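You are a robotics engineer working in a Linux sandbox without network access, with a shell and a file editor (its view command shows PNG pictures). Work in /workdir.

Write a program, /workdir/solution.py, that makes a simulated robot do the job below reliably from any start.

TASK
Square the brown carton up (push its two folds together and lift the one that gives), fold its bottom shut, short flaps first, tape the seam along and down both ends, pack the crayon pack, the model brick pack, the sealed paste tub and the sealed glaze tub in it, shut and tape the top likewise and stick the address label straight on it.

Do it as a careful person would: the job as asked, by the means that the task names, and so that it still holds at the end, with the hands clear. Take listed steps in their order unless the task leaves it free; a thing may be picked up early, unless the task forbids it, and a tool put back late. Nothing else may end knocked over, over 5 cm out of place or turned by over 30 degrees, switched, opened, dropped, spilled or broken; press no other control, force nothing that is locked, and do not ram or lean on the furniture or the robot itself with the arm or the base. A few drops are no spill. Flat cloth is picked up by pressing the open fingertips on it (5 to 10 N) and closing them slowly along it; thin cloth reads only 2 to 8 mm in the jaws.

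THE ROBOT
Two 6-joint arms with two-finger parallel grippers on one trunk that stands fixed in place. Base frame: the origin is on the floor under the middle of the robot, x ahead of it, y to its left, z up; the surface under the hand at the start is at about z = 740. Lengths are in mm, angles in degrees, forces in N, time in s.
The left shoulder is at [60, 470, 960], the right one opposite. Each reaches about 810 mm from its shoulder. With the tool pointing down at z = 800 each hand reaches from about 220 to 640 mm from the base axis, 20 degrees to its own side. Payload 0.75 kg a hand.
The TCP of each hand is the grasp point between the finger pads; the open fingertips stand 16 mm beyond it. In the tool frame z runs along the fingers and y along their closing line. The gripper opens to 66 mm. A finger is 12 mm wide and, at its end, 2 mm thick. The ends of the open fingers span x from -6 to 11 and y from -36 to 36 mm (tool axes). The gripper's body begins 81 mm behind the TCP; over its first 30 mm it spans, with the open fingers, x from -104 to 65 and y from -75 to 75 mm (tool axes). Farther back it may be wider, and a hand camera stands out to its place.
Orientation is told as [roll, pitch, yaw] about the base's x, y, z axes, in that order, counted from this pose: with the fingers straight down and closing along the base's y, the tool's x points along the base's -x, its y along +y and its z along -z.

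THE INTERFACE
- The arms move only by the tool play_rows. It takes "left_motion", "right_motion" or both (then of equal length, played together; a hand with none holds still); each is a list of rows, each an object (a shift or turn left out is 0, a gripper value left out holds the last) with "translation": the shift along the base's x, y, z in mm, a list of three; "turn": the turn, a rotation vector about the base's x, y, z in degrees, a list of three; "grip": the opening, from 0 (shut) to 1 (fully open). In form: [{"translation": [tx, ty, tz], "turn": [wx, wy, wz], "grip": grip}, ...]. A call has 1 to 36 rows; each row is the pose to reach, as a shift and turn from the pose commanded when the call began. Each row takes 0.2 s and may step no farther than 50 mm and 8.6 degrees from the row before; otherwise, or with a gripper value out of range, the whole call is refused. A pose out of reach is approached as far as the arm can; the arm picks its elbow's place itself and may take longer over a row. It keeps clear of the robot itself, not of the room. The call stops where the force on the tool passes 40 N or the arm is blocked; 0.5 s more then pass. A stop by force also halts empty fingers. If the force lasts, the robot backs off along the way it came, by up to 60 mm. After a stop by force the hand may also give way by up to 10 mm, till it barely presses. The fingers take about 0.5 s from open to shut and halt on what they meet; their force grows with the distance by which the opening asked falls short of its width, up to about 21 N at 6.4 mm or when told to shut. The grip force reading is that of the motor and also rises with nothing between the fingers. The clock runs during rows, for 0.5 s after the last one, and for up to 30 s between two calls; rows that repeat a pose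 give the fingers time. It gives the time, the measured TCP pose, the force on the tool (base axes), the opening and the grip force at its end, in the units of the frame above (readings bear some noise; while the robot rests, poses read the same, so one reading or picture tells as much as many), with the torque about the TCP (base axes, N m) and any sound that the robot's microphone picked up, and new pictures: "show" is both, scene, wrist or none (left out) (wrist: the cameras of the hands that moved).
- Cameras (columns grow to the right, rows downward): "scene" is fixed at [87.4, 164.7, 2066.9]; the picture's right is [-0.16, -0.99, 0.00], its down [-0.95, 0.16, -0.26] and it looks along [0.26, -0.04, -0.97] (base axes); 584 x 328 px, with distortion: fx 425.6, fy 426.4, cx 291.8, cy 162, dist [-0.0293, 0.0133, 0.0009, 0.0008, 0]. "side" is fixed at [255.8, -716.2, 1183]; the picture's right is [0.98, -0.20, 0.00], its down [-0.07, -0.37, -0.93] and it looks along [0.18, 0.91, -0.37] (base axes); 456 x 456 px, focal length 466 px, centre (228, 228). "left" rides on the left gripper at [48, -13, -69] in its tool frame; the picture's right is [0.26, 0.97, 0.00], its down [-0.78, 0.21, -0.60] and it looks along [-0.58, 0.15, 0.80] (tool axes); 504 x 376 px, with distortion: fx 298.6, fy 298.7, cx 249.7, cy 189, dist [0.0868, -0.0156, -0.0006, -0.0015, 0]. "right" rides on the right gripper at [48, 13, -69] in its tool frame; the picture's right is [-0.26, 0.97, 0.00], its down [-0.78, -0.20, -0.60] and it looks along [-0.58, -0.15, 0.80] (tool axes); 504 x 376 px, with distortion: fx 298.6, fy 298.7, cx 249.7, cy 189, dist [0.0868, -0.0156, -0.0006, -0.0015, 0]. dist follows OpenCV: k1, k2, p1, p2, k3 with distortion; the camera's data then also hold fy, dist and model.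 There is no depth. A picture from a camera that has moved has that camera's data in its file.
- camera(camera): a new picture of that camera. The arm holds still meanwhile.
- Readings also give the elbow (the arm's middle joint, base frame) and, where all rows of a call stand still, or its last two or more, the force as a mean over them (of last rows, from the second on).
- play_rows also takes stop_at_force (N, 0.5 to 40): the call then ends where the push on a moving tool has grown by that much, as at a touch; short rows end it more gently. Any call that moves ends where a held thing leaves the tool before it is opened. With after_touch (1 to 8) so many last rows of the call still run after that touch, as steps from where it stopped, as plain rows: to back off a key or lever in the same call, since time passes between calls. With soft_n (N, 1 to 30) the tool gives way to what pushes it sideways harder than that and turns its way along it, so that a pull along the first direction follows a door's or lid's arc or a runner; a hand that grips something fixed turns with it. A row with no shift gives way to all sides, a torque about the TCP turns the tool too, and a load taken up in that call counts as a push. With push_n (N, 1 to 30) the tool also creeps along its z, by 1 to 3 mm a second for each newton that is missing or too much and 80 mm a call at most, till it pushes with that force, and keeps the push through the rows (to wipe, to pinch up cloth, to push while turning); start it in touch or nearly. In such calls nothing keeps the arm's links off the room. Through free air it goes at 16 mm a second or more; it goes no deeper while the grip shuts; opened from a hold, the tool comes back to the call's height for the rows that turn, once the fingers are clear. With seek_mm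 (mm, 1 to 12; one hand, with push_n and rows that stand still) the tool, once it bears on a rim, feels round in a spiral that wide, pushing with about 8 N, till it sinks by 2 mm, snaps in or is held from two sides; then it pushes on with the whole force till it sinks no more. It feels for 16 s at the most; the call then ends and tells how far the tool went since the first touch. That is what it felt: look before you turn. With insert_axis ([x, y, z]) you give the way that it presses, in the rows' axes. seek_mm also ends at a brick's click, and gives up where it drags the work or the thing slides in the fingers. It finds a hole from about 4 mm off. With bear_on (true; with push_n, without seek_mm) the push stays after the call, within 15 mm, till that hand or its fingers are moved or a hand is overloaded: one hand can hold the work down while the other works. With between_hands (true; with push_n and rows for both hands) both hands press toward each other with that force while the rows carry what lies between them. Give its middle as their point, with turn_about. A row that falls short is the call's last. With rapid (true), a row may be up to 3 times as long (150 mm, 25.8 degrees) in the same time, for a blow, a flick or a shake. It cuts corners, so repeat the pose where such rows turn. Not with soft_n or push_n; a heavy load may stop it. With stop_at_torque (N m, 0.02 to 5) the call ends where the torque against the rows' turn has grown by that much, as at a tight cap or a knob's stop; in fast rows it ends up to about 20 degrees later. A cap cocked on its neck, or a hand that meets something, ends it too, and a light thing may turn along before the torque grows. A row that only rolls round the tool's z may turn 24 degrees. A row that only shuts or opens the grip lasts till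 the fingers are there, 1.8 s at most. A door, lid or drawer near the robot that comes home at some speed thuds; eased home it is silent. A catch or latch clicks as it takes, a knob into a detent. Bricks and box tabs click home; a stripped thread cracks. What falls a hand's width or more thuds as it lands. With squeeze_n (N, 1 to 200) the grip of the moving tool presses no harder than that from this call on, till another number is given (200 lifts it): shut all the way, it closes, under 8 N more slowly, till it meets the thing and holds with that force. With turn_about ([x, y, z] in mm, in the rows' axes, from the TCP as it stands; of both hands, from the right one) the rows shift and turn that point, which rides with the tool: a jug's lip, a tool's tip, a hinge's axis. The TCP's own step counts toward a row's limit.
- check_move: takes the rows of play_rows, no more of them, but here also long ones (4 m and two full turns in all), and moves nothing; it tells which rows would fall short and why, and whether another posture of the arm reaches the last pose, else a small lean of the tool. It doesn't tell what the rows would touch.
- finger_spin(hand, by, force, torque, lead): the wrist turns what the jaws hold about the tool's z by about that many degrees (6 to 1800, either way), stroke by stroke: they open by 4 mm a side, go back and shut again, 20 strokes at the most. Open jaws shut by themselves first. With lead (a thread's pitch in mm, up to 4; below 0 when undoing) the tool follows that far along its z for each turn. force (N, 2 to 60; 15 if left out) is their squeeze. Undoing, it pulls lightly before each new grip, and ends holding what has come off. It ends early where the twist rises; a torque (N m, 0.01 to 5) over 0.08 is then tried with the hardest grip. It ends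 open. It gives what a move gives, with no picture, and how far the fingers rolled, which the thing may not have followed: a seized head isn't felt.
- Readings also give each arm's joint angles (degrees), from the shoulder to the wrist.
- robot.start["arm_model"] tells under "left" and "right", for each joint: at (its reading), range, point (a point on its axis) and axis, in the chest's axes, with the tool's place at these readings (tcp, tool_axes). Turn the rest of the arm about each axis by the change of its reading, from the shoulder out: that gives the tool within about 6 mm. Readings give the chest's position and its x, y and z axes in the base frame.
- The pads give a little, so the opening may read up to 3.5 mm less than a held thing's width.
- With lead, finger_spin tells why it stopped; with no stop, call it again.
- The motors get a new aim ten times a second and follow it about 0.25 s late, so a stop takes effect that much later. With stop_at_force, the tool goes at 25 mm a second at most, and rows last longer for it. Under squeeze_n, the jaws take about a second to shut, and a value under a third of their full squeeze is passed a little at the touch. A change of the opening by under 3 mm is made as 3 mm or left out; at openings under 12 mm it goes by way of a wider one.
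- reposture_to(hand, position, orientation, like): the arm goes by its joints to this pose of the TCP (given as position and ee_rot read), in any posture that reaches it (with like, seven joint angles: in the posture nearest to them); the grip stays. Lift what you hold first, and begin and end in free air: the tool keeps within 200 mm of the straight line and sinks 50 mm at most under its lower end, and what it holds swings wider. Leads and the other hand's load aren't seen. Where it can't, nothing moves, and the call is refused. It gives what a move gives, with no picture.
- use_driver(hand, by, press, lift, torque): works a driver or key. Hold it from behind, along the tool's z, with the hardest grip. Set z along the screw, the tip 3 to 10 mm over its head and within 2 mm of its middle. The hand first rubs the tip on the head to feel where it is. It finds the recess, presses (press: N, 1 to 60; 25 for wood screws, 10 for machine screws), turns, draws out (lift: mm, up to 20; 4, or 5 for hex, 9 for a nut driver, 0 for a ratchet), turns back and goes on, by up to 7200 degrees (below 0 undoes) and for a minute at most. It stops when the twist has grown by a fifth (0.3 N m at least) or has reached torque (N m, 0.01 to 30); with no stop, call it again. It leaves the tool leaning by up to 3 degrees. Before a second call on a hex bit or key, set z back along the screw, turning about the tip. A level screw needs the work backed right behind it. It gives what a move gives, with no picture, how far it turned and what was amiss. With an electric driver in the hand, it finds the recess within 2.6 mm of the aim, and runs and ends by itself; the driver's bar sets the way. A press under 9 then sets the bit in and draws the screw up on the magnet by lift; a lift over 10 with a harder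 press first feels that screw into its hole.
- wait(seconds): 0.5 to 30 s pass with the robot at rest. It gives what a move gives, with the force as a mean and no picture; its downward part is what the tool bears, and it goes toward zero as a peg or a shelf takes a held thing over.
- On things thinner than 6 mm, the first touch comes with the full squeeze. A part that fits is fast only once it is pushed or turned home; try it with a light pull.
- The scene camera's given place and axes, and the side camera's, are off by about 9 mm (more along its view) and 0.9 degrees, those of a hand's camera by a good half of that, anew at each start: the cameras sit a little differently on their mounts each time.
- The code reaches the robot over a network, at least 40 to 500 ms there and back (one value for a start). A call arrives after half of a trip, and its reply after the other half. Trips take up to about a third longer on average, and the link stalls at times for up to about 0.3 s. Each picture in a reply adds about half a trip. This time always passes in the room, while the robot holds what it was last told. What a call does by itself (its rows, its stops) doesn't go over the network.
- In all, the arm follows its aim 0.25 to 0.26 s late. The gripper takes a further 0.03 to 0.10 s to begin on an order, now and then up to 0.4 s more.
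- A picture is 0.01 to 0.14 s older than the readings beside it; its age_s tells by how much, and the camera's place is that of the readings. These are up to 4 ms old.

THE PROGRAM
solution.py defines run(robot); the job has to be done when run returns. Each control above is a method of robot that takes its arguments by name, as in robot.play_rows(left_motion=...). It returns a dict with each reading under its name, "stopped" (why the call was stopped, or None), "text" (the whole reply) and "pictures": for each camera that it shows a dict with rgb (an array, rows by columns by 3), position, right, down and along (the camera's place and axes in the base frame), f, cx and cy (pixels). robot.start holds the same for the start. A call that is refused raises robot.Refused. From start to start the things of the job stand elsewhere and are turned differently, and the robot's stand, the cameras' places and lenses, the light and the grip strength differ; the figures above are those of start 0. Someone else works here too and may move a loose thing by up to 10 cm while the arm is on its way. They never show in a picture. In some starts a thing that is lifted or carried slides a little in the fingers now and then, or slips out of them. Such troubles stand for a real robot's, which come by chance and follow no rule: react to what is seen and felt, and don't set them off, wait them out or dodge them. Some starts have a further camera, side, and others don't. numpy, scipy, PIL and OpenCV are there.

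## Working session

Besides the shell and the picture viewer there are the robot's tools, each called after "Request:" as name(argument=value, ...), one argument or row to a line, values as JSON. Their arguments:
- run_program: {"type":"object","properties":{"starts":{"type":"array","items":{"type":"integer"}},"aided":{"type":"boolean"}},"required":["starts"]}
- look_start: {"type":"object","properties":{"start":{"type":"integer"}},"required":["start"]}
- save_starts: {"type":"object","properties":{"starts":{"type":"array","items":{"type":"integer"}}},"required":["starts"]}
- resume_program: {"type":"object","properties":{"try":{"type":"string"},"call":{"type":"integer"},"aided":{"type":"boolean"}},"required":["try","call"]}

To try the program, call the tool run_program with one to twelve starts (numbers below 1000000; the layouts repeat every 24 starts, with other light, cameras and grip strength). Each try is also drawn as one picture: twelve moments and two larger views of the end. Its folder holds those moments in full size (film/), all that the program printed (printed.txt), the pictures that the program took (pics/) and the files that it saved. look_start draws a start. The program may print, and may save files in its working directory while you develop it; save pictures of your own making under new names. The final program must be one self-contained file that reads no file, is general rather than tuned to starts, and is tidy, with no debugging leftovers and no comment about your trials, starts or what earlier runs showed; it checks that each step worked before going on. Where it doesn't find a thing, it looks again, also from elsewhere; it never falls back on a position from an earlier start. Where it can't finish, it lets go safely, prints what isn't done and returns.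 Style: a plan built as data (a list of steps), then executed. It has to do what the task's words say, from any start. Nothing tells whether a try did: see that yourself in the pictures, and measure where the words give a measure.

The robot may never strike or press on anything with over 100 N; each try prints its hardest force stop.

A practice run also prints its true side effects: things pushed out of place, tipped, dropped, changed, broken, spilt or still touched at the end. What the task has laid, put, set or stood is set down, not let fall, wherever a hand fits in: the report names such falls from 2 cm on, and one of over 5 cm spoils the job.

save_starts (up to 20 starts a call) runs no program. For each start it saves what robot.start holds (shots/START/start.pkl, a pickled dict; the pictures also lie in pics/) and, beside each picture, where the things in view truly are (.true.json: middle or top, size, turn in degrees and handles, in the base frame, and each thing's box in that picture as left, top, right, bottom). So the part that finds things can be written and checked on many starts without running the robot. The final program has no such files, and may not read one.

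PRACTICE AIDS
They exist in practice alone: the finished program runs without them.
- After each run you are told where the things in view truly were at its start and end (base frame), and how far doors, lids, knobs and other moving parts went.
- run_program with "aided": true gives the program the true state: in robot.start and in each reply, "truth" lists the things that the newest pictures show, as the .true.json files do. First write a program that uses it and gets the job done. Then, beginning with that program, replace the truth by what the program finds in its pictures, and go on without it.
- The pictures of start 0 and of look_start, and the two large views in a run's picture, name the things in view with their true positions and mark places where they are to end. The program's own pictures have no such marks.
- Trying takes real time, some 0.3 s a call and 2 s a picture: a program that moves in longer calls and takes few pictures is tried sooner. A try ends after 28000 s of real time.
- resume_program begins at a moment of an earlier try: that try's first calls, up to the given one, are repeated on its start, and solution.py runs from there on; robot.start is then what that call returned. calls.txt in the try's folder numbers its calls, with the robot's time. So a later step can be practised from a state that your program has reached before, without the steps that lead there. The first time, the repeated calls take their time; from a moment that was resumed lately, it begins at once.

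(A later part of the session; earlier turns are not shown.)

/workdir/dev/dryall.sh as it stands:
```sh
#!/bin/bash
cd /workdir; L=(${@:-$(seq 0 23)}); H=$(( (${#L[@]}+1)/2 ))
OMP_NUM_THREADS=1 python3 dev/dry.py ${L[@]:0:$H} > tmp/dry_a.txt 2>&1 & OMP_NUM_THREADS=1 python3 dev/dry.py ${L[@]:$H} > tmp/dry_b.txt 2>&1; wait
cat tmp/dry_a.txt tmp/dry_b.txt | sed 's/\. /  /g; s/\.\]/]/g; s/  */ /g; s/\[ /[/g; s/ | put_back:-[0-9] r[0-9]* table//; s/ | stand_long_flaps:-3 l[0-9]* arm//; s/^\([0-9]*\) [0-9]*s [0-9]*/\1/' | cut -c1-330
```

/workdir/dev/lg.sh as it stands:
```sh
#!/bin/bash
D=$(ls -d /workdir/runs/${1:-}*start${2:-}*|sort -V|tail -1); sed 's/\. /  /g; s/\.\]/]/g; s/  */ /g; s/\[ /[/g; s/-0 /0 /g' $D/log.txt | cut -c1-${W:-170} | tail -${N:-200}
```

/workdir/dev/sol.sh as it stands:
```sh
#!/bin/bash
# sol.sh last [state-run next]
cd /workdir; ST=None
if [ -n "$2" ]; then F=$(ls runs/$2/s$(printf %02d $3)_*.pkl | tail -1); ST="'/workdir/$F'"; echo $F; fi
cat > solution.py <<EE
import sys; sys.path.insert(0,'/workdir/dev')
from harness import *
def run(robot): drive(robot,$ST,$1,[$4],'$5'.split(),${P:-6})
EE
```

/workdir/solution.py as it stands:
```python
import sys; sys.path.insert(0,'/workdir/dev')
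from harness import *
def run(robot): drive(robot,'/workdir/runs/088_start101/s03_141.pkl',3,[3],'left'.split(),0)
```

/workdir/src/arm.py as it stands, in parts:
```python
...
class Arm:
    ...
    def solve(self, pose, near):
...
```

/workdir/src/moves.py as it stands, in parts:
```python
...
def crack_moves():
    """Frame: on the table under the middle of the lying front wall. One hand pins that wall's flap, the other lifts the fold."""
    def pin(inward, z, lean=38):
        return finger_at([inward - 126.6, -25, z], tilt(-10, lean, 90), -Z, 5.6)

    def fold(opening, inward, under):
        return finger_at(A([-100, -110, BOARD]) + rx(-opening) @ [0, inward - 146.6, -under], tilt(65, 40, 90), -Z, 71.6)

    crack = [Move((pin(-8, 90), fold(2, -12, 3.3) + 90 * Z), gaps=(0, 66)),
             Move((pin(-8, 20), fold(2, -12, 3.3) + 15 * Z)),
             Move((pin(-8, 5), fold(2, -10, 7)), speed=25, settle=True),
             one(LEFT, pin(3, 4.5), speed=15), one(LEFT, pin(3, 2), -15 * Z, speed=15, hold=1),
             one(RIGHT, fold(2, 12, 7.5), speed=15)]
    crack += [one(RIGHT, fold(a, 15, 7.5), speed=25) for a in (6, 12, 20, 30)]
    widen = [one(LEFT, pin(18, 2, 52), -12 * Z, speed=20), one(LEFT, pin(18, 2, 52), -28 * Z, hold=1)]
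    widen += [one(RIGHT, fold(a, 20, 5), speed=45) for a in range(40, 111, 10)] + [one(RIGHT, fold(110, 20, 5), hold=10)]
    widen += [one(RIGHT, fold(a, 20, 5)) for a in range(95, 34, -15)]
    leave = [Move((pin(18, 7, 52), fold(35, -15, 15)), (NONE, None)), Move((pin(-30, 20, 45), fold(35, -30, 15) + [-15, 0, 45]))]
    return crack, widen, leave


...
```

```bash
cd /workdir && sed -i 's/pin(18, 2, 52)/pin(12, 2, 48)/g; s/pin(18, 7, 52)/pin(12, 7, 48)/' src/moves.py && dev/dryall.sh 5 4 && P=1 dev/sol.sh 9 "" "" 3,4,8,9 && tail -1 solution.py
```

```text
5 [478 -34 4] 1 | [482 -17 0] 7 | [487 -14 -1] 9 | [420 -54] 10 | [411 -134 113] 7 | [365 -2 95] 5 | [412 -127 114] 6 | peel_label:3 l481 bench
4 [489 -49 -1] 10 | [420 -54] 10 | [411 -134 113] 7 | [345 -6 96] 8 | [412 -127 114] 6
def run(robot): drive(robot,None,9,[3,4,8,9],''.split(),1)
```

Request:
run_program(
  starts=[100,101,106],
  aided=true,
)

```text
start 100: the program ran to its end; ended at 819 s after 462 calls; force stops 0; side effects: carton is still touched; carton left bottom is still touched; carton front bottom is still touched; picture: runs/090_start100/film.png
truly, at the start (base frame, mm): crayon pack middle [407.0, 268.0, 758.0], turned -95.0 degrees; brown carton inside top [444.0, -47.0, 818.0], turned -95.0 degrees; model brick pack middle [489.0, 171.0, 765.0], turned -95.0 degrees; sealed paste tub middle [498.0, 280.0, 768.0], turned -95.0 degrees; sealed glaze tub middle [397.0, 161.0, 767.0], turned -95.0 degrees; address label middle [612.0, 302.0, 815.0], turned -73.0 degrees; brown carton front bottom flap middle [400.0, -44.0, 742.0], turned to 0.0 degrees (shut 90.0, open 0.0); brown carton left bottom flap middle [407.0, -9.0, 748.0], turned to 0.0 degrees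 (shut 90.0, open 0.0); brown carton back bottom flap middle [388.0, -193.0, 751.0], turned to 0.0 degrees (shut 90.0, open 0.0); brown carton left wall middle [491.0, -16.0, 748.0], turned to 2.0 degrees (shut 90.0, open 0.0); order parts board middle [448.0, 224.0, 744.0], turned -95.0 degrees; brown carton right bottom flap middle [389.0, -229.0, 744.0], turned to -0.0 degrees (shut 90.0, open 0.0); brown carton back wall middle [477.0, -200.0, 751.0], turned to 178.0 degrees (shut 90.0, open 0.0); label feeder middle [636.0, 310.0, 777.0], turned -73.0 degrees; brown carton right wall middle [474.0, -235.0, 744.0], turned to 2.0 degrees (shut 90.0, open 0.0); brown carton left top flap middle [576.0, -23.0, 748.0], turned to 0.0 degrees (shut 90.0, open 0.0)
truly, at the end (base frame, mm): brown carton middle [386.0, -123.0, 867.0], turned -93.0 degrees; crayon pack middle [407.0, 268.0, 758.0], turned -95.0 degrees; brown carton inside top [462.0, -128.0, 912.0], turned -93.0 degrees; model brick pack middle [489.0, 171.0, 765.0], turned -95.0 degrees; sealed paste tub middle [498.0, 280.0, 768.0], turned -95.0 degrees; sealed glaze tub middle [397.0, 161.0, 767.0], turned -95.0 degrees; address label middle [612.0, 302.0, 815.0], turned -73.0 degrees; brown carton left bottom flap middle [468.0, -49.0, 895.0], turned to 119.4 degrees (shut 90.0, open 0.0); brown carton left wall middle [469.0, -16.0, 866.0], turned to 90.6 degrees (shut 90.0, open 0.0); brown carton front bottom flap middle [392.0, -123.0, 955.0], turned to 9.8 degrees (shut 90.0, open 0.0); brown carton back bottom flap middle [511.0, -129.0, 943.0], turned to 47.9 degrees (shut 90.0, open 0.0); brown carton left top flap middle [470.0, -16.0, 781.0], turned to 0.0 degrees (shut 90.0, open 0.0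); brown carton back wall middle [539.0, -131.0, 867.0], turned to 89.4 degrees (shut 90.0, open 0.0); brown carton right bottom flap middle [458.0, -201.0, 910.0], turned to 96.4 degrees (shut 90.0, open 0.0); brown carton front top flap middle [384.0, -124.0, 778.0], turned to -3.1 degrees (shut 90.0, open 0.0); brown carton right wall middle [456.0, -239.0, 868.0], turned to 90.6 degrees (shut 90.0, open 0.0)
truly, parts that move: brown carton front bottom flap turns from 90 (shut) to 0 (open) degrees: 0 at the start, -7.1 to 30.9 on the way, 9.8 at the end; brown carton left bottom flap turns from 90 (shut) to 0 (open) degrees: 0 at the start, 0 to 157.8 on the way, 119.4 at the end; brown carton back bottom flap turns from 90 (shut) to 0 (open) degrees: 0 at the start, -3.6 to 90.7 on the way, 47.9 at the end; brown carton left wall turns from 90 (shut) to 0 (open) degrees: 2 at the start, 2 to 135 on the way, 90.6 at the end; brown carton right bottom flap turns from 90 (shut) to 0 (open) degrees: -0 at the start, -0 to 159.7 on the way, 96.4 at the end; brown carton back wall turns from 90 (shut) to 0 (open) degrees: 178 at the start, 45 to 178 on the way, 89.4 at the end; brown carton right wall turns from 90 (shut) to 0 (open) degrees: 2 at the start, 2 to 135 on the way, 90.6 at the end; brown carton left top flap turns from 90 (shut) to 0 (open) degrees: 0 at the start, 0 to 0 on the way, 0 at the end
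square_up: right

start 101: the program ran to its end; ended at 930 s after 547 calls; force stops 0; side effects: carton is still touched; carton front bottom is still touched; picture: runs/090_start101/film.png
truly, at the start (base frame, mm): brown carton middle [346.0, -54.0, 742.0], turned -76.0 degrees; crayon pack middle [301.0, 293.0, 758.0], turned -91.0 degrees; brown carton inside top [303.0, -65.0, 818.0], turned -76.0 degrees; model brick pack middle [390.0, 202.0, 765.0], turned -91.0 degrees; sealed paste tub middle [391.0, 312.0, 768.0], turned -91.0 degrees; sealed glaze tub middle [299.0, 185.0, 767.0], turned -91.0 degrees; address label middle [498.0, 278.0, 815.0], turned -90.0 degrees; brown carton left bottom flap middle [255.0, -41.0, 748.0], turned to 0.0 degrees (shut 90.0, open 0.0); brown carton left wall middle [337.0, -20.0, 748.0], turned to 2.0 degrees (shut 90.0, open 0.0); brown carton front bottom flap middle [260.0, -76.0, 742.0], turned to 0.0 degrees (shut 90.0, open 0.0); brown carton left top flap middle [419.0, 1.0, 748.0], turned to 0.0 degrees (shut 90.0, open 0.0); brown carton front top flap middle [432.0, -32.0, 742.0], turned to 0.0 degrees (shut 90.0, open 0.0); order parts board middle [345.0, 252.0, 744.0], turned -91.0 degrees; brown carton back bottom flap middle [297.0, -221.0, 751.0], turned to 0.0 degrees (shut 90.0, open 0.0); brown carton back wall middle [383.0, -199.0, 751.0], turned to 178.0 degrees (shut 90.0, open 0.0); label feeder middle [524.0, 278.0, 777.0], turned -90.0 degrees
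truly, at the end (base frame, mm): brown carton middle [387.0, -134.0, 866.0], turned -84.0 degrees; crayon pack middle [301.0, 293.0, 758.0], turned -91.0 degrees; brown carton inside top [463.0, -126.0, 911.0], turned -84.0 degrees; model brick pack middle [390.0, 202.0, 765.0], turned -91.0 degrees; sealed paste tub middle [391.0, 312.0, 768.0], turned -91.0 degrees; sealed glaze tub middle [299.0, 185.0, 767.0], turned -91.0 degrees; address label middle [498.0, 278.0, 815.0], turned -90.0 degrees; brown carton left bottom flap middle [454.0, -56.0, 911.0], turned to 93.9 degrees (shut 90.0, open 0.0); brown carton front bottom flap middle [406.0, -132.0, 950.0], turned to 31.0 degrees (shut 90.0, open 0.0); brown carton left wall middle [452.0, -18.0, 866.0], turned to 87.4 degrees (shut 90.0, open 0.0); brown carton back bottom flap middle [510.0, -128.0, 940.0], turned to 53.5 degrees (shut 90.0, open 0.0); brown carton right bottom flap middle [473.0, -203.0, 908.0], turned to 98.2 degrees (shut 90.0, open 0.0); brown carton back wall middle [540.0, -125.0, 867.0], turned to 92.6 degrees (shut 90.0, open 0.0); brown carton left top flap middle [452.0, -18.0, 781.0], turned to 0.0 degrees (shut 90.0, open 0.0); brown carton front top flap middle [384.0, -134.0, 778.0], turned to -3.8 degrees (shut 90.0, open 0.0); brown carton right wall middle [475.0, -241.0, 867.0], turned to 87.4 degrees (shut 90.0, open 0.0)
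truly, parts that move: brown carton left bottom flap turns from 90 (shut) to 0 (open) degrees: 0 at the start, 0 to 155.8 on the way, 93.9 at the end; brown carton left wall turns from 90 (shut) to 0 (open) degrees: 2 at the start, 2 to 135 on the way, 87.4 at the end; brown carton front bottom flap turns from 90 (shut) to 0 (open) degrees: 0 at the start, -1.5 to 57.9 on the way, 31 at the end; brown carton left top flap turns from 90 (shut) to 0 (open) degrees: 0 at the start, 0 to 0 on the way, 0 at the end; brown carton front top flap turns from 90 (shut) to 0 (open) degrees: 0 at the start, -5.2 to 2 on the way, -3.8 at the end; brown carton back bottom flap turns from 90 (shut) to 0 (open) degrees: 0 at the start, -4 to 90.7 on the way, 53.5 at the end; brown carton back wall turns from 90 (shut) to 0 (open) degrees: 178 at the start, 45 to 178 on the way, 92.6 at the end; brown carton right bottom flap turns from 90 (shut) to 0 (open) degrees: -0 at the start, -0 to 162.9 on the way, 98.2 at the end
square_up: right

start 106: the program ran to its end; ended at 892 s after 493 calls; force stops 0; side effects: carton back bottom is still touched; carton front bottom is still touched; picture: runs/090_start106/film.png
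truly, at the start (base frame, mm): brown carton middle [499.0, -20.0, 742.0], turned -82.0 degrees; crayon pack middle [422.0, 173.0, 758.0], turned 0.0 degrees; brown carton inside top [454.0, -26.0, 818.0], turned -82.0 degrees; model brick pack middle [512.0, 263.0, 765.0], turned 0.0 degrees; sealed paste tub middle [402.0, 263.0, 768.0], turned 0.0 degrees; sealed glaze tub middle [530.0, 173.0, 767.0], turned 0.0 degrees; address label middle [624.0, 297.0, 815.0], turned -92.0 degrees; brown carton front bottom flap middle [411.0, -32.0, 742.0], turned to 0.0 degrees (shut 90.0, open 0.0); brown carton left bottom flap middle [410.0, 3.0, 748.0], turned to 0.0 degrees (shut 90.0, open 0.0); brown carton back bottom flap middle [431.0, -181.0, 751.0], turned to 0.0 degrees (shut 90.0, open 0.0); order parts board middle [462.0, 218.0, 744.0], turned 0.0 degrees; brown carton left wall middle [494.0, 15.0, 748.0], turned to 2.0 degrees (shut 90.0, open 0.0); brown carton right bottom flap middle [440.0, -215.0, 744.0], turned to -0.0 degrees (shut 90.0, open 0.0); brown carton back wall middle [519.0, -168.0, 751.0], turned to 178.0 degrees (shut 90.0, open 0.0); brown carton left top flap middle [578.0, 27.0, 748.0], turned to 0.0 degrees (shut 90.0, open 0.0); brown carton front top flap middle [587.0, -8.0, 742.0], turned to 0.0 degrees (shut 90.0, open 0.0)
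truly, at the end (base frame, mm): brown carton middle [356.0, -147.0, 867.0], turned -82.0 degrees; crayon pack middle [422.0, 173.0, 758.0], turned 0.0 degrees; brown carton inside top [432.0, -136.0, 912.0], turned -82.0 degrees; model brick pack middle [512.0, 263.0, 765.0], turned 0.0 degrees; sealed paste tub middle [402.0, 263.0, 768.0], turned 0.0 degrees; sealed glaze tub middle [530.0, 173.0, 767.0], turned 0.0 degrees; address label middle [624.0, 297.0, 815.0], turned -92.0 degrees; brown carton left bottom flap middle [421.0, -65.0, 912.0], turned to 92.0 degrees (shut 90.0, open 0.0); brown carton front bottom flap middle [394.0, -141.0, 918.0], turned to 89.8 degrees (shut 90.0, open 0.0); brown carton left wall middle [417.0, -27.0, 866.0], turned to 88.3 degrees (shut 90.0, open 0.0); brown carton back bottom flap middle [471.0, -134.0, 917.0], turned to 90.3 degrees (shut 90.0, open 0.0); brown carton back wall middle [509.0, -129.0, 867.0], turned to 91.7 degrees (shut 90.0, open 0.0); brown carton right bottom flap middle [444.0, -211.0, 914.0], turned to 90.2 degrees (shut 90.0, open 0.0); brown carton left top flap middle [417.0, -28.0, 781.0], turned to 0.0 degrees (shut 90.0, open 0.0); brown carton front top flap middle [356.0, -148.0, 778.0], turned to -1.1 degrees (shut 90.0, open 0.0); brown carton right wall middle [449.0, -249.0, 868.0], turned to 88.3 degrees (shut 90.0, open 0.0)
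truly, parts that move: brown carton front bottom flap turns from 90 (shut) to 0 (open) degrees: 0 at the start, -7.1 to 89.8 on the way, 89.8 at the end; brown carton left bottom flap turns from 90 (shut) to 0 (open) degrees: 0 at the start, 0 to 153.4 on the way, 92 at the end; brown carton back bottom flap turns from 90 (shut) to 0 (open) degrees: 0 at the start, -4.2 to 90.3 on the way, 90.3 at the end; brown carton left wall turns from 90 (shut) to 0 (open) degrees: 2 at the start, 2 to 135 on the way, 88.3 at the end; brown carton right bottom flap turns from 90 (shut) to 0 (open) degrees: -0 at the start, -0 to 154.3 on the way, 90.2 at the end; brown carton back wall turns from 90 (shut) to 0 (open) degrees: 178 at the start, 45 to 178 on the way, 91.7 at the end; brown carton left top flap turns from 90 (shut) to 0 (open) degrees: 0 at the start, 0 to 0 on the way, 0 at the end; brown carton front top flap turns from 90 (shut) to 0 (open) degrees: 0 at the start, -3.7 to 3.1 on the way, -1.1 at the end
square_up: right
```

```bash
cd /workdir && cat > dev/st.sh <<'E'
#!/bin/bash
# st.sh run start from to : the log between step numbers
W=${W:-150} N=9999 /workdir/dev/lg.sh $1 $2 | awk -v a=$3 -v b=${4:-$3} '/^[0-9]+ [a-z_]+ /{k=$1} k>=a&&k<=b' | grep -vE "misfits|camera|^ (left|right) \[|left the tool" | sed 's/ \[0 0 0 0\]$//; s/\[0 0 0\] //; s/ err \[[^]]*\]/ e/'
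E
chmod +x dev/st.sh; for s in 100 101 106; do dev/st.sh 090 $s 3 7 | grep -vE "^ [0-9]+ "; done;  dev/st.sh 090 100 9
```

```text
3 open_up @87
 crack (28, 247, 285) (28, 253, 301)
 carton 0155l [469 -75 803] 76 open 53 [0 0 0 0] share 0.79/505 e 0 [0 0 0 1]
4 square_up @159
 carton 0184l [415 -74 904] 91 open 113 [0 0 0 0] share 0.69/311 e 0 [0 1 0 -2]
 OFF 199 right [9 -10 -6] [37 43 38 -154 -82 -50] left joints allow a turn about the tool's z of: [300.0, -40.0] right joints allow a turn about the t
 OFF 201 right [11 -11 4] [39 44 37 -155 -82 -49] left joints allow a turn about the tool's z of: [310.0, -30.0] right joints allow a turn about the t
 OFF 203 right [12 -11 -3] [41 44 37 -155 -81 -47] left joints allow a turn about the tool's z of: [320.0, -20.0] right joints allow a turn about the 
 OFF 205 right [15 -14 -5] [42 43 40 -156 -79 -46] left joints allow a turn about the tool's z of: [340.0, -10.0] right joints allow a turn about the 
 carton 0226l [422 -74 886] 90 open 88 [0 0 0 0] share 0.69/329 e 0 [2 1 0 -2]
FAILED @232 Unreachable('right') square_up:201 set_carton_down:212 move:332 tracks:325 ik:166 solve:144
None recover @233
 carton 0241l [411 -126 867] 114 open 90 [0 1 -2 -1] share 0.67/558 e 0 [1 1 0 -1]
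3 open_up @246
4 square_up @246
 carton 0262l [425 -63 911] 91 open 90 [0 1 -2 -1] share 0.73/341 e 0 [1 1 0 -2]
 OFF 279 right [17 -14 -3] [42 43 42 26 74 -48] left joints allow a turn about the tool's z of: [340.0, -10.0] right joints allow a turn about the too
 carton 0300l [424 -71 889] 90 open 88 [0 0 0 0] share 0.70/327 e 0 [2 1 0 -2]
 carton 0312l [411 -129 867] 115 open 90 [0 0 0 0] share 0.61/489 e 0 [1 1 0 -1]
5 stand_long_flaps @317
6 bring_to_work @317
7 stand_long_flaps @317
3 open_up @170
 crack (13, 137, 337) (28, 310, 371)
 carton 0238l [483 -55 798] 92 open 47 [0 0 0 0] share 0.75/534 e 0
4 square_up @242
 carton 0267l [414 -73 901] 90 open 112 [0 0 0 0] share 0.70/348 e 0 [0 1 0 -2]
 OFF 282 right [8 -11 -9] [36 46 32 27 84 127] left joints allow a turn about the tool's z of: [300.0, -40.0] right joints allow a turn about the tool
 OFF 284 right [12 -14 4] [38 47 30 27 84 129] left joints allow a turn about the tool's z of: [310.0, -30.0] right joints allow a turn about the tool
 OFF 286 right [13 -14 -2] [40 47 31 26 83 130] left joints allow a turn about the tool's z of: [330.0, -20.0] right joints allow a turn about the too
 OFF 288 right [16 -15 -5] [41 45 34 26 81 131] left joints allow a turn about the tool's z of: [340.0, 0.0] right joints allow a turn about the tool'
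 carton 0309l [420 -75 891] 90 open 89 [0 0 0 0] share 0.72/362 e 0 [2 1 0 -2]
FAILED @317 Unreachable('right') square_up:201 set_carton_down:212 move:332 tracks:325 ik:166 solve:144
None recover @318
 carton 0325l [413 -135 867] 111 open 89 [1 0 -1 -2] share 0.66/537 e 0 [1 1 0 -1]
3 open_up @330
4 square_up @330
 carton 0346l [425 -60 912] 90 open 90 [1 0 -1 -2] share 0.77/378 e 0 [1 1 0 -2]
 OFF 361 right [10 -8 -11] [38 48 32 30 81 -52] left joints allow a turn about the tool's z of: [320.0, -30.0] right joints allow a turn about the too
 OFF 363 right [11 -11 -5] [39 47 33 29 80 -51] left joints allow a turn about the tool's z of: [330.0, -20.0] right joints allow a turn about the too
 OFF 365 right [17 -15 -8] [41 46 36 29 78 -50] left joints allow a turn about the tool's z of: [340.0, 0.0] right joints allow a turn about the tool'
 OFF 368 right [7 -7 -11] [39 47 33 29 80 -51] left joints allow a turn about the tool's z of: [330.0, -20.0] right joints allow a turn about the tool
 carton 0386l [419 -66 886] 90 open 89 [0 0 0 0] share 0.71/356 e 0 [2 1 0 -2]
 carton 0398l [416 -141 867] 111 open 89 [0 0 0 0] share 0.61/490 e 0 [1 1 0 -1]
5 stand_long_flaps @403
6 bring_to_work @403
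7 stand_long_flaps @403
3 open_up @113
 OFF 131 right [7 -13 -2] [24 25 127 101 25 -44] right joints allow a turn about the tool's z of: [220.0, -130.0]
 crack (28, 293, 331) (28, 296, 348)
 carton 0181l [473 -48 804] 78 open 53 [0 0 0 0] share 0.47/267 e 4
4 square_up @185
 carton 0211l [420 -50 905] 91 open 116 [0 0 0 0] share 0.69/344 e 0 [0 1 0 -1]
 OFF 228 right [10 -11 2] [38 45 34 -159 -87 -48] left joints allow a turn about the tool's z of: [300.0, -40.0] right joints allow a turn about the t
 OFF 230 right [11 -11 -5] [40 45 33 -159 -87 -46] left joints allow a turn about the tool's z of: [310.0, -30.0] right joints allow a turn about the 
 OFF 232 right [11 -11 -2] [41 45 33 -160 -86 -45] left joints allow a turn about the tool's z of: [330.0, -20.0] right joints allow a turn about the 
 OFF 234 right [15 -15 -5] [43 43 36 -160 -84 -44] left joints allow a turn about the tool's z of: [340.0, 0.0] right joints allow a turn about the to
 carton 0255l [421 -80 888] 90 open 89 [0 0 0 0] share 0.69/340 e 0 [2 1 0 -2]
FAILED @263 Unreachable('right') square_up:201 set_carton_down:212 move:332 tracks:325 ik:166 solve:144
None recover @264
 carton 0272l [414 -138 867] 112 open 89 [1 2 -1 -1] share 0.62/535 e 0 [1 1 0 -1]
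3 open_up @277
4 square_up @277
 carton 0293l [425 -55 908] 91 open 91 [1 2 -1 -1] share 0.75/364 e 0 [1 1 0 -2]
 OFF 310 right [10 -9 -7] [41 45 38 26 78 -47] left joints allow a turn about the tool's z of: [330.0, -20.0] right joints allow a turn about the tool
 OFF 312 right [15 -14 -0] [42 43 40 26 76 -46] left joints allow a turn about the tool's z of: [340.0, 0.0] right joints allow a turn about the tool'
 carton 0333l [420 -62 885] 89 open 88 [0 0 0 0] share 0.71/343 e 0 [2 1 0 -2]
 carton 0345l [414 -140 867] 112 open 89 [0 0 0 0] share 0.57/490 e 0 [1 1 0 -1]
5 stand_long_flaps @350
6 bring_to_work @350
7 stand_long_flaps @350
9 fold_long_flaps @397
 409 l[-13 99 119][-1 -1 -1] g0 r[13 -99 119][1 1 3] g0 c [0 0 -0] [0 0 -0] 90 [95 97 0 -1]
 411 l[-12 76 112][-1 -6 2] g0 r[12 -76 112][3 2 7] g0 c [0 -4 -0] [0 0 -1] 90 [95 97 10 10]
 413 l[-7 62 109][-2 5 4] g0 r[7 -62 109][4 2 7] g0 c [1 -1 -0] [0 0 -2] 92 [95 96 14 19]
 415 l[1 49 102][-2 8 4] g0 r[-1 -49 102][5 1 6] g0 c [4 2 -0] [0 0 -5] 93 [95 96 26 27]
 OFF 416 left [-15 -9 4] [62 40 57 1 41 11] left joints allow a turn about the tool's z of: [180.0, -160.0] right joints allow a turn about the tool's
 417 l[11 38 92][-2 18 4] g0 r[-11 -38 92][5 1 7] g0 c [4 4 -0] [0 0 -6] 93 [95 96 31 38]
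 OFF 418 left [-22 -14 6] [62 39 60 1 40 5] left joints allow a turn about the tool's z of: [180.0, -170.0] right joints allow a turn about the tool's
 419 l[20 31 80][-3 26 6] g0 r[-20 -31 80][2 0 5] g0 c [2 -2 -0] [0 0 -6] 93 [95 96 31 57]
 OFF 420 left [-24 -12 1] [61 39 61 2 40 -1] left joints allow a turn about the tool's z of: [170.0, -170.0] right joints allow a turn about the tool'
 421 l[26 26 66][-1 27 1] g0 r[-26 -26 66][-1 -1 4] g0 c [-4 -15 -0] [0 0 -12] 92 [95 96 23 76]
 OFF 422 left [-20 -13 7] [61 40 61 1 41 -7] left joints allow a turn about the tool's z of: [170.0, -180.0] right joints allow a turn about the tool'
 423 l[28 26 52][-3 24 7] g0 r[-28 -26 52][-1 0 4] g0 c [-7 -21 -0] [0 0 -15] 91 [95 96 20 89]
 OFF 424 left [-19 -11 7] [61 41 61 1 42 -7] left joints allow a turn about the tool's z of: [160.0, -180.0] right joints allow a turn about the tool'
 425 l[28 27 50][-2 22 7] g0 r[-28 -27 50][-1 -1 4] g0 c [-7 -22 -0] [0 0 -15] 91 [95 96 21 91]
 OFF 426 left [-13 -8 -2] [61 39 58 1 46 -6] left joints allow a turn about the tool's z of: [170.0, -180.0]
 427 l[28 27 81][-1 15 -2] g0 c [-7 -23 -0] [0 0 -16] 91 [95 97 18 91]
 429 l[28 44 99][0 -1 -1] g0 c [-6 -23 -0] [0 0 -16] 91 [95 97 14 91]
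 431 l[28 62 107][-2 0 3] g0 c [-6 -22 -0] [0 0 -16] 91 [95 97 14 91]
 433 l[78 72 142][-1 0 -1] g0 c [-6 -22 -0] [0 0 -16] 91 [95 97 14 91]
 carton 0437l [432 -124 867] 99 open 91 [96 98 14 90] share 0.72/351 e 0 [95 97 14 91]
 444 l[68 26 95][-3 4 -4] g66 c [-1 -1 -0] [0 0 -1] 91 [95 97 19 91]
 OFF 445 left [-13 -9 2] [53 45 41 10 72 -30] left joints allow a turn about the tool's z of: [140.0, -200.0]
 446 l[68 14 84][-7 15 2] g66 c [-1 -2 -0] [0 0 -1] 90 [95 97 24 91]
 OFF 447 left [-16 -12 2] [53 46 41 10 72 -31] left joints allow a turn about the tool's z of: [140.0, -200.0]
 448 l[68 7 75][-9 18 2] g66 c [-2 -5 -0] [0 0 -2] 90 [95 97 28 91]
 OFF 449 left [-19 -12 -4] [52 47 41 10 70 -32] left joints allow a turn about the tool's z of: [140.0, -200.0]
 450 l[68 2 65][-8 21 -4] g66 c [-5 -13 -0] [0 0 -6] 89 [95 96 18 91]
 OFF 451 left [-18 -10 -7] [52 47 43 10 69 -32] left joints allow a turn about the tool's z of: [140.0, -200.0]
 452 l[68 0 54][-6 20 -7] g66 c [-6 -18 -0] [0 0 -8] 89 [96 96 14 91]
 OFF 453 left [-15 -7 -11] [52 47 43 10 69 -32] left joints allow a turn about the tool's z of: [140.0, -200.0]
 454 l[68 0 54][-4 16 -11] g66 c [-6 -19 -0] [0 0 -10] 89 [99 96 15 91]
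 456 r[-68 -27 90][0 2 4] g0 c [-7 -30 -0] [0 0 -6] 93 [106 96 17 54]
 carton 0460r [457 -131 867] 86 open 89 [90 90 11 45] share 0.67/300 e 0 [119 96 10 48]
FAILED @461 Failed('the long flaps do not stay down') fold_long_flaps:291
```

```bash
cd /workdir && cat > dev/an_track.py <<'E'
import sys; sys.path.insert(0,'/workdir/dev')
from viz import *
np.set_printoptions(precision=2)
for d in sys.argv[1:]:
  for D in sorted(glob.glob('/workdir/runs/%s*'%d)):
    T=np.loadtxt(D+'/track.txt')
    for side in(-1,1):
        t=T[(T[:,1]==side)&(T[:,2]==0)&(np.abs(T[:,39:42]).sum(1)==0)]; goal,res,drift,trim,sag,step=[t[:,3+6*k:9+6*k] for k in range(6)]
        ok=(np.abs(res).max(1)<1.5)&(np.abs(step).max(1)>8); res=res-trim; out=[]
        for j in range(6):
            X_=np.column_stack([sag[ok,j],drift[ok,j],drift[ok,j]*np.abs(sag[ok,j])*(j==1),np.ones(ok.sum())]); c=np.linalg.solve(X_.T@X_+np.eye(4)*.05,X_.T@res[ok,j])
            out.append('J%d s%+.2f f%+.2f%s c%+.2f r%.2f>%.2f'%(j+1,c[0],c[1],'/%+.2f'%c[2] if j==1 else '',c[3],np.sqrt((res[ok,j]**2).mean()),(res[ok,j]-X_@c).std()))
        print(D[-12:],side,ok.sum(),' | '.join(out[:3]+[o.split()[-1] for o in out[3:]]))
E
python3 dev/an_track.py 088 090_start100 083
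```

```text
088_start100 -1 76 J1 s+0.00 f-0.01 c-0.02 r0.15>0.15 | J2 s+0.03 f-0.25/+0.24 c-0.12 r0.27>0.26 | J3 s+0.55 f-0.07 c-0.28 r0.41>0.40 | r0.18>0.18 | r0.28>0.27 | r0.30>0.21
088_start100 1 97 J1 s+0.00 f-0.06 c-0.06 r0.20>0.18 | J2 s-0.16 f-0.02/-0.06 c+0.18 r0.21>0.18 | J3 s-0.17 f-0.09 c+0.09 r0.24>0.22 | r0.38>0.36 | r0.21>0.19 | r0.48>0.40
088_start101 -1 45 J1 s+0.00 f+0.02 c-0.02 r0.20>0.20 | J2 s-0.35 f+0.12/-0.04 c+0.38 r0.27>0.25 | J3 s+0.12 f+0.01 c-0.16 r0.43>0.42 | r0.17>0.17 | r0.27>0.25 | r0.28>0.26
088_start101 1 59 J1 s+0.00 f-0.07 c-0.04 r0.27>0.26 | J2 s-0.21 f-0.14/+0.13 c+0.18 r0.23>0.21 | J3 s-0.99 f-0.04 c+0.43 r0.31>0.29 | r0.32>0.30 | r0.22>0.22 | r0.41>0.37
088_start106 -1 72 J1 s+0.00 f-0.00 c-0.01 r0.14>0.14 | J2 s-0.21 f-0.11/+0.15 c+0.10 r0.34>0.31 | J3 s+0.86 f-0.07 c-0.42 r0.40>0.39 | r0.18>0.17 | r0.27>0.26 | r0.27>0.19
088_start106 1 91 J1 s+0.00 f-0.05 c-0.05 r0.21>0.20 | J2 s-0.09 f-0.00/-0.11 c+0.11 r0.21>0.18 | J3 s-0.41 f-0.13 c+0.21 r0.28>0.25 | r0.31>0.31 | r0.21>0.20 | r0.46>0.37
088_start112 -1 57 J1 s+0.00 f+0.05 c-0.00 r0.14>0.13 | J2 s-0.11 f-0.05/+0.02 c+0.04 r0.18>0.16 | J3 s+0.15 f-0.13 c-0.01 r0.24>0.20 | r0.16>0.15 | r0.18>0.17 | r0.24>0.18
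088_start112 1 76 J1 s+0.00 f-0.07 c-0.06 r0.22>0.20 | J2 s+0.13 f-0.01/-0.00 c-0.07 r0.19>0.18 | J3 s-0.23 f-0.07 c+0.09 r0.24>0.23 | r0.42>0.41 | r0.21>0.19 | r0.46>0.39
090_start100 -1 55 J1 s+0.00 f+0.01 c-0.02 r0.14>0.14 | J2 s+0.21 f-0.41/+0.39 c-0.28 r0.28>0.27 | J3 s-0.13 f-0.11 c+0.10 r0.33>0.31 | r0.15>0.14 | r0.24>0.24 | r0.23>0.18
090_start100 1 52 J1 s+0.00 f-0.08 c-0.10 r0.22>0.18 | J2 s-0.08 f+0.03/-0.10 c+0.15 r0.24>0.22 | J3 s-0.51 f-0.05 c+0.22 r0.26>0.25 | r0.32>0.30 | r0.19>0.17 | r0.43>0.33Traceback (most recent call last):
  File "/workdir/dev/an_track.py", line 6, in <module>
    T=np.loadtxt(D+'/track.txt')
    arr = _read(fname, dtype=dtype, comment=comment, delimiter=delimiter,
                converters=converters, skiplines=skiprows, usecols=usecols,
                unpack=unpack, ndmin=ndmin, encoding=encoding,
                max_rows=max_rows, quote=quotechar)
    fh = np.lib._datasource.open(fname, 'rt', encoding=encoding)
    return ds.open(path, mode, encoding=encoding, newline=newline)
           ~~~~~~~^^^^^^^^^^^^^^^^^^^^^^^^^^^^^^^^^^^^^^^^^^^^^^^^
    raise FileNotFoundError(f"{path} not found.")
FileNotFoundError: /workdir/runs/083_start22/track.txt not found.
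```

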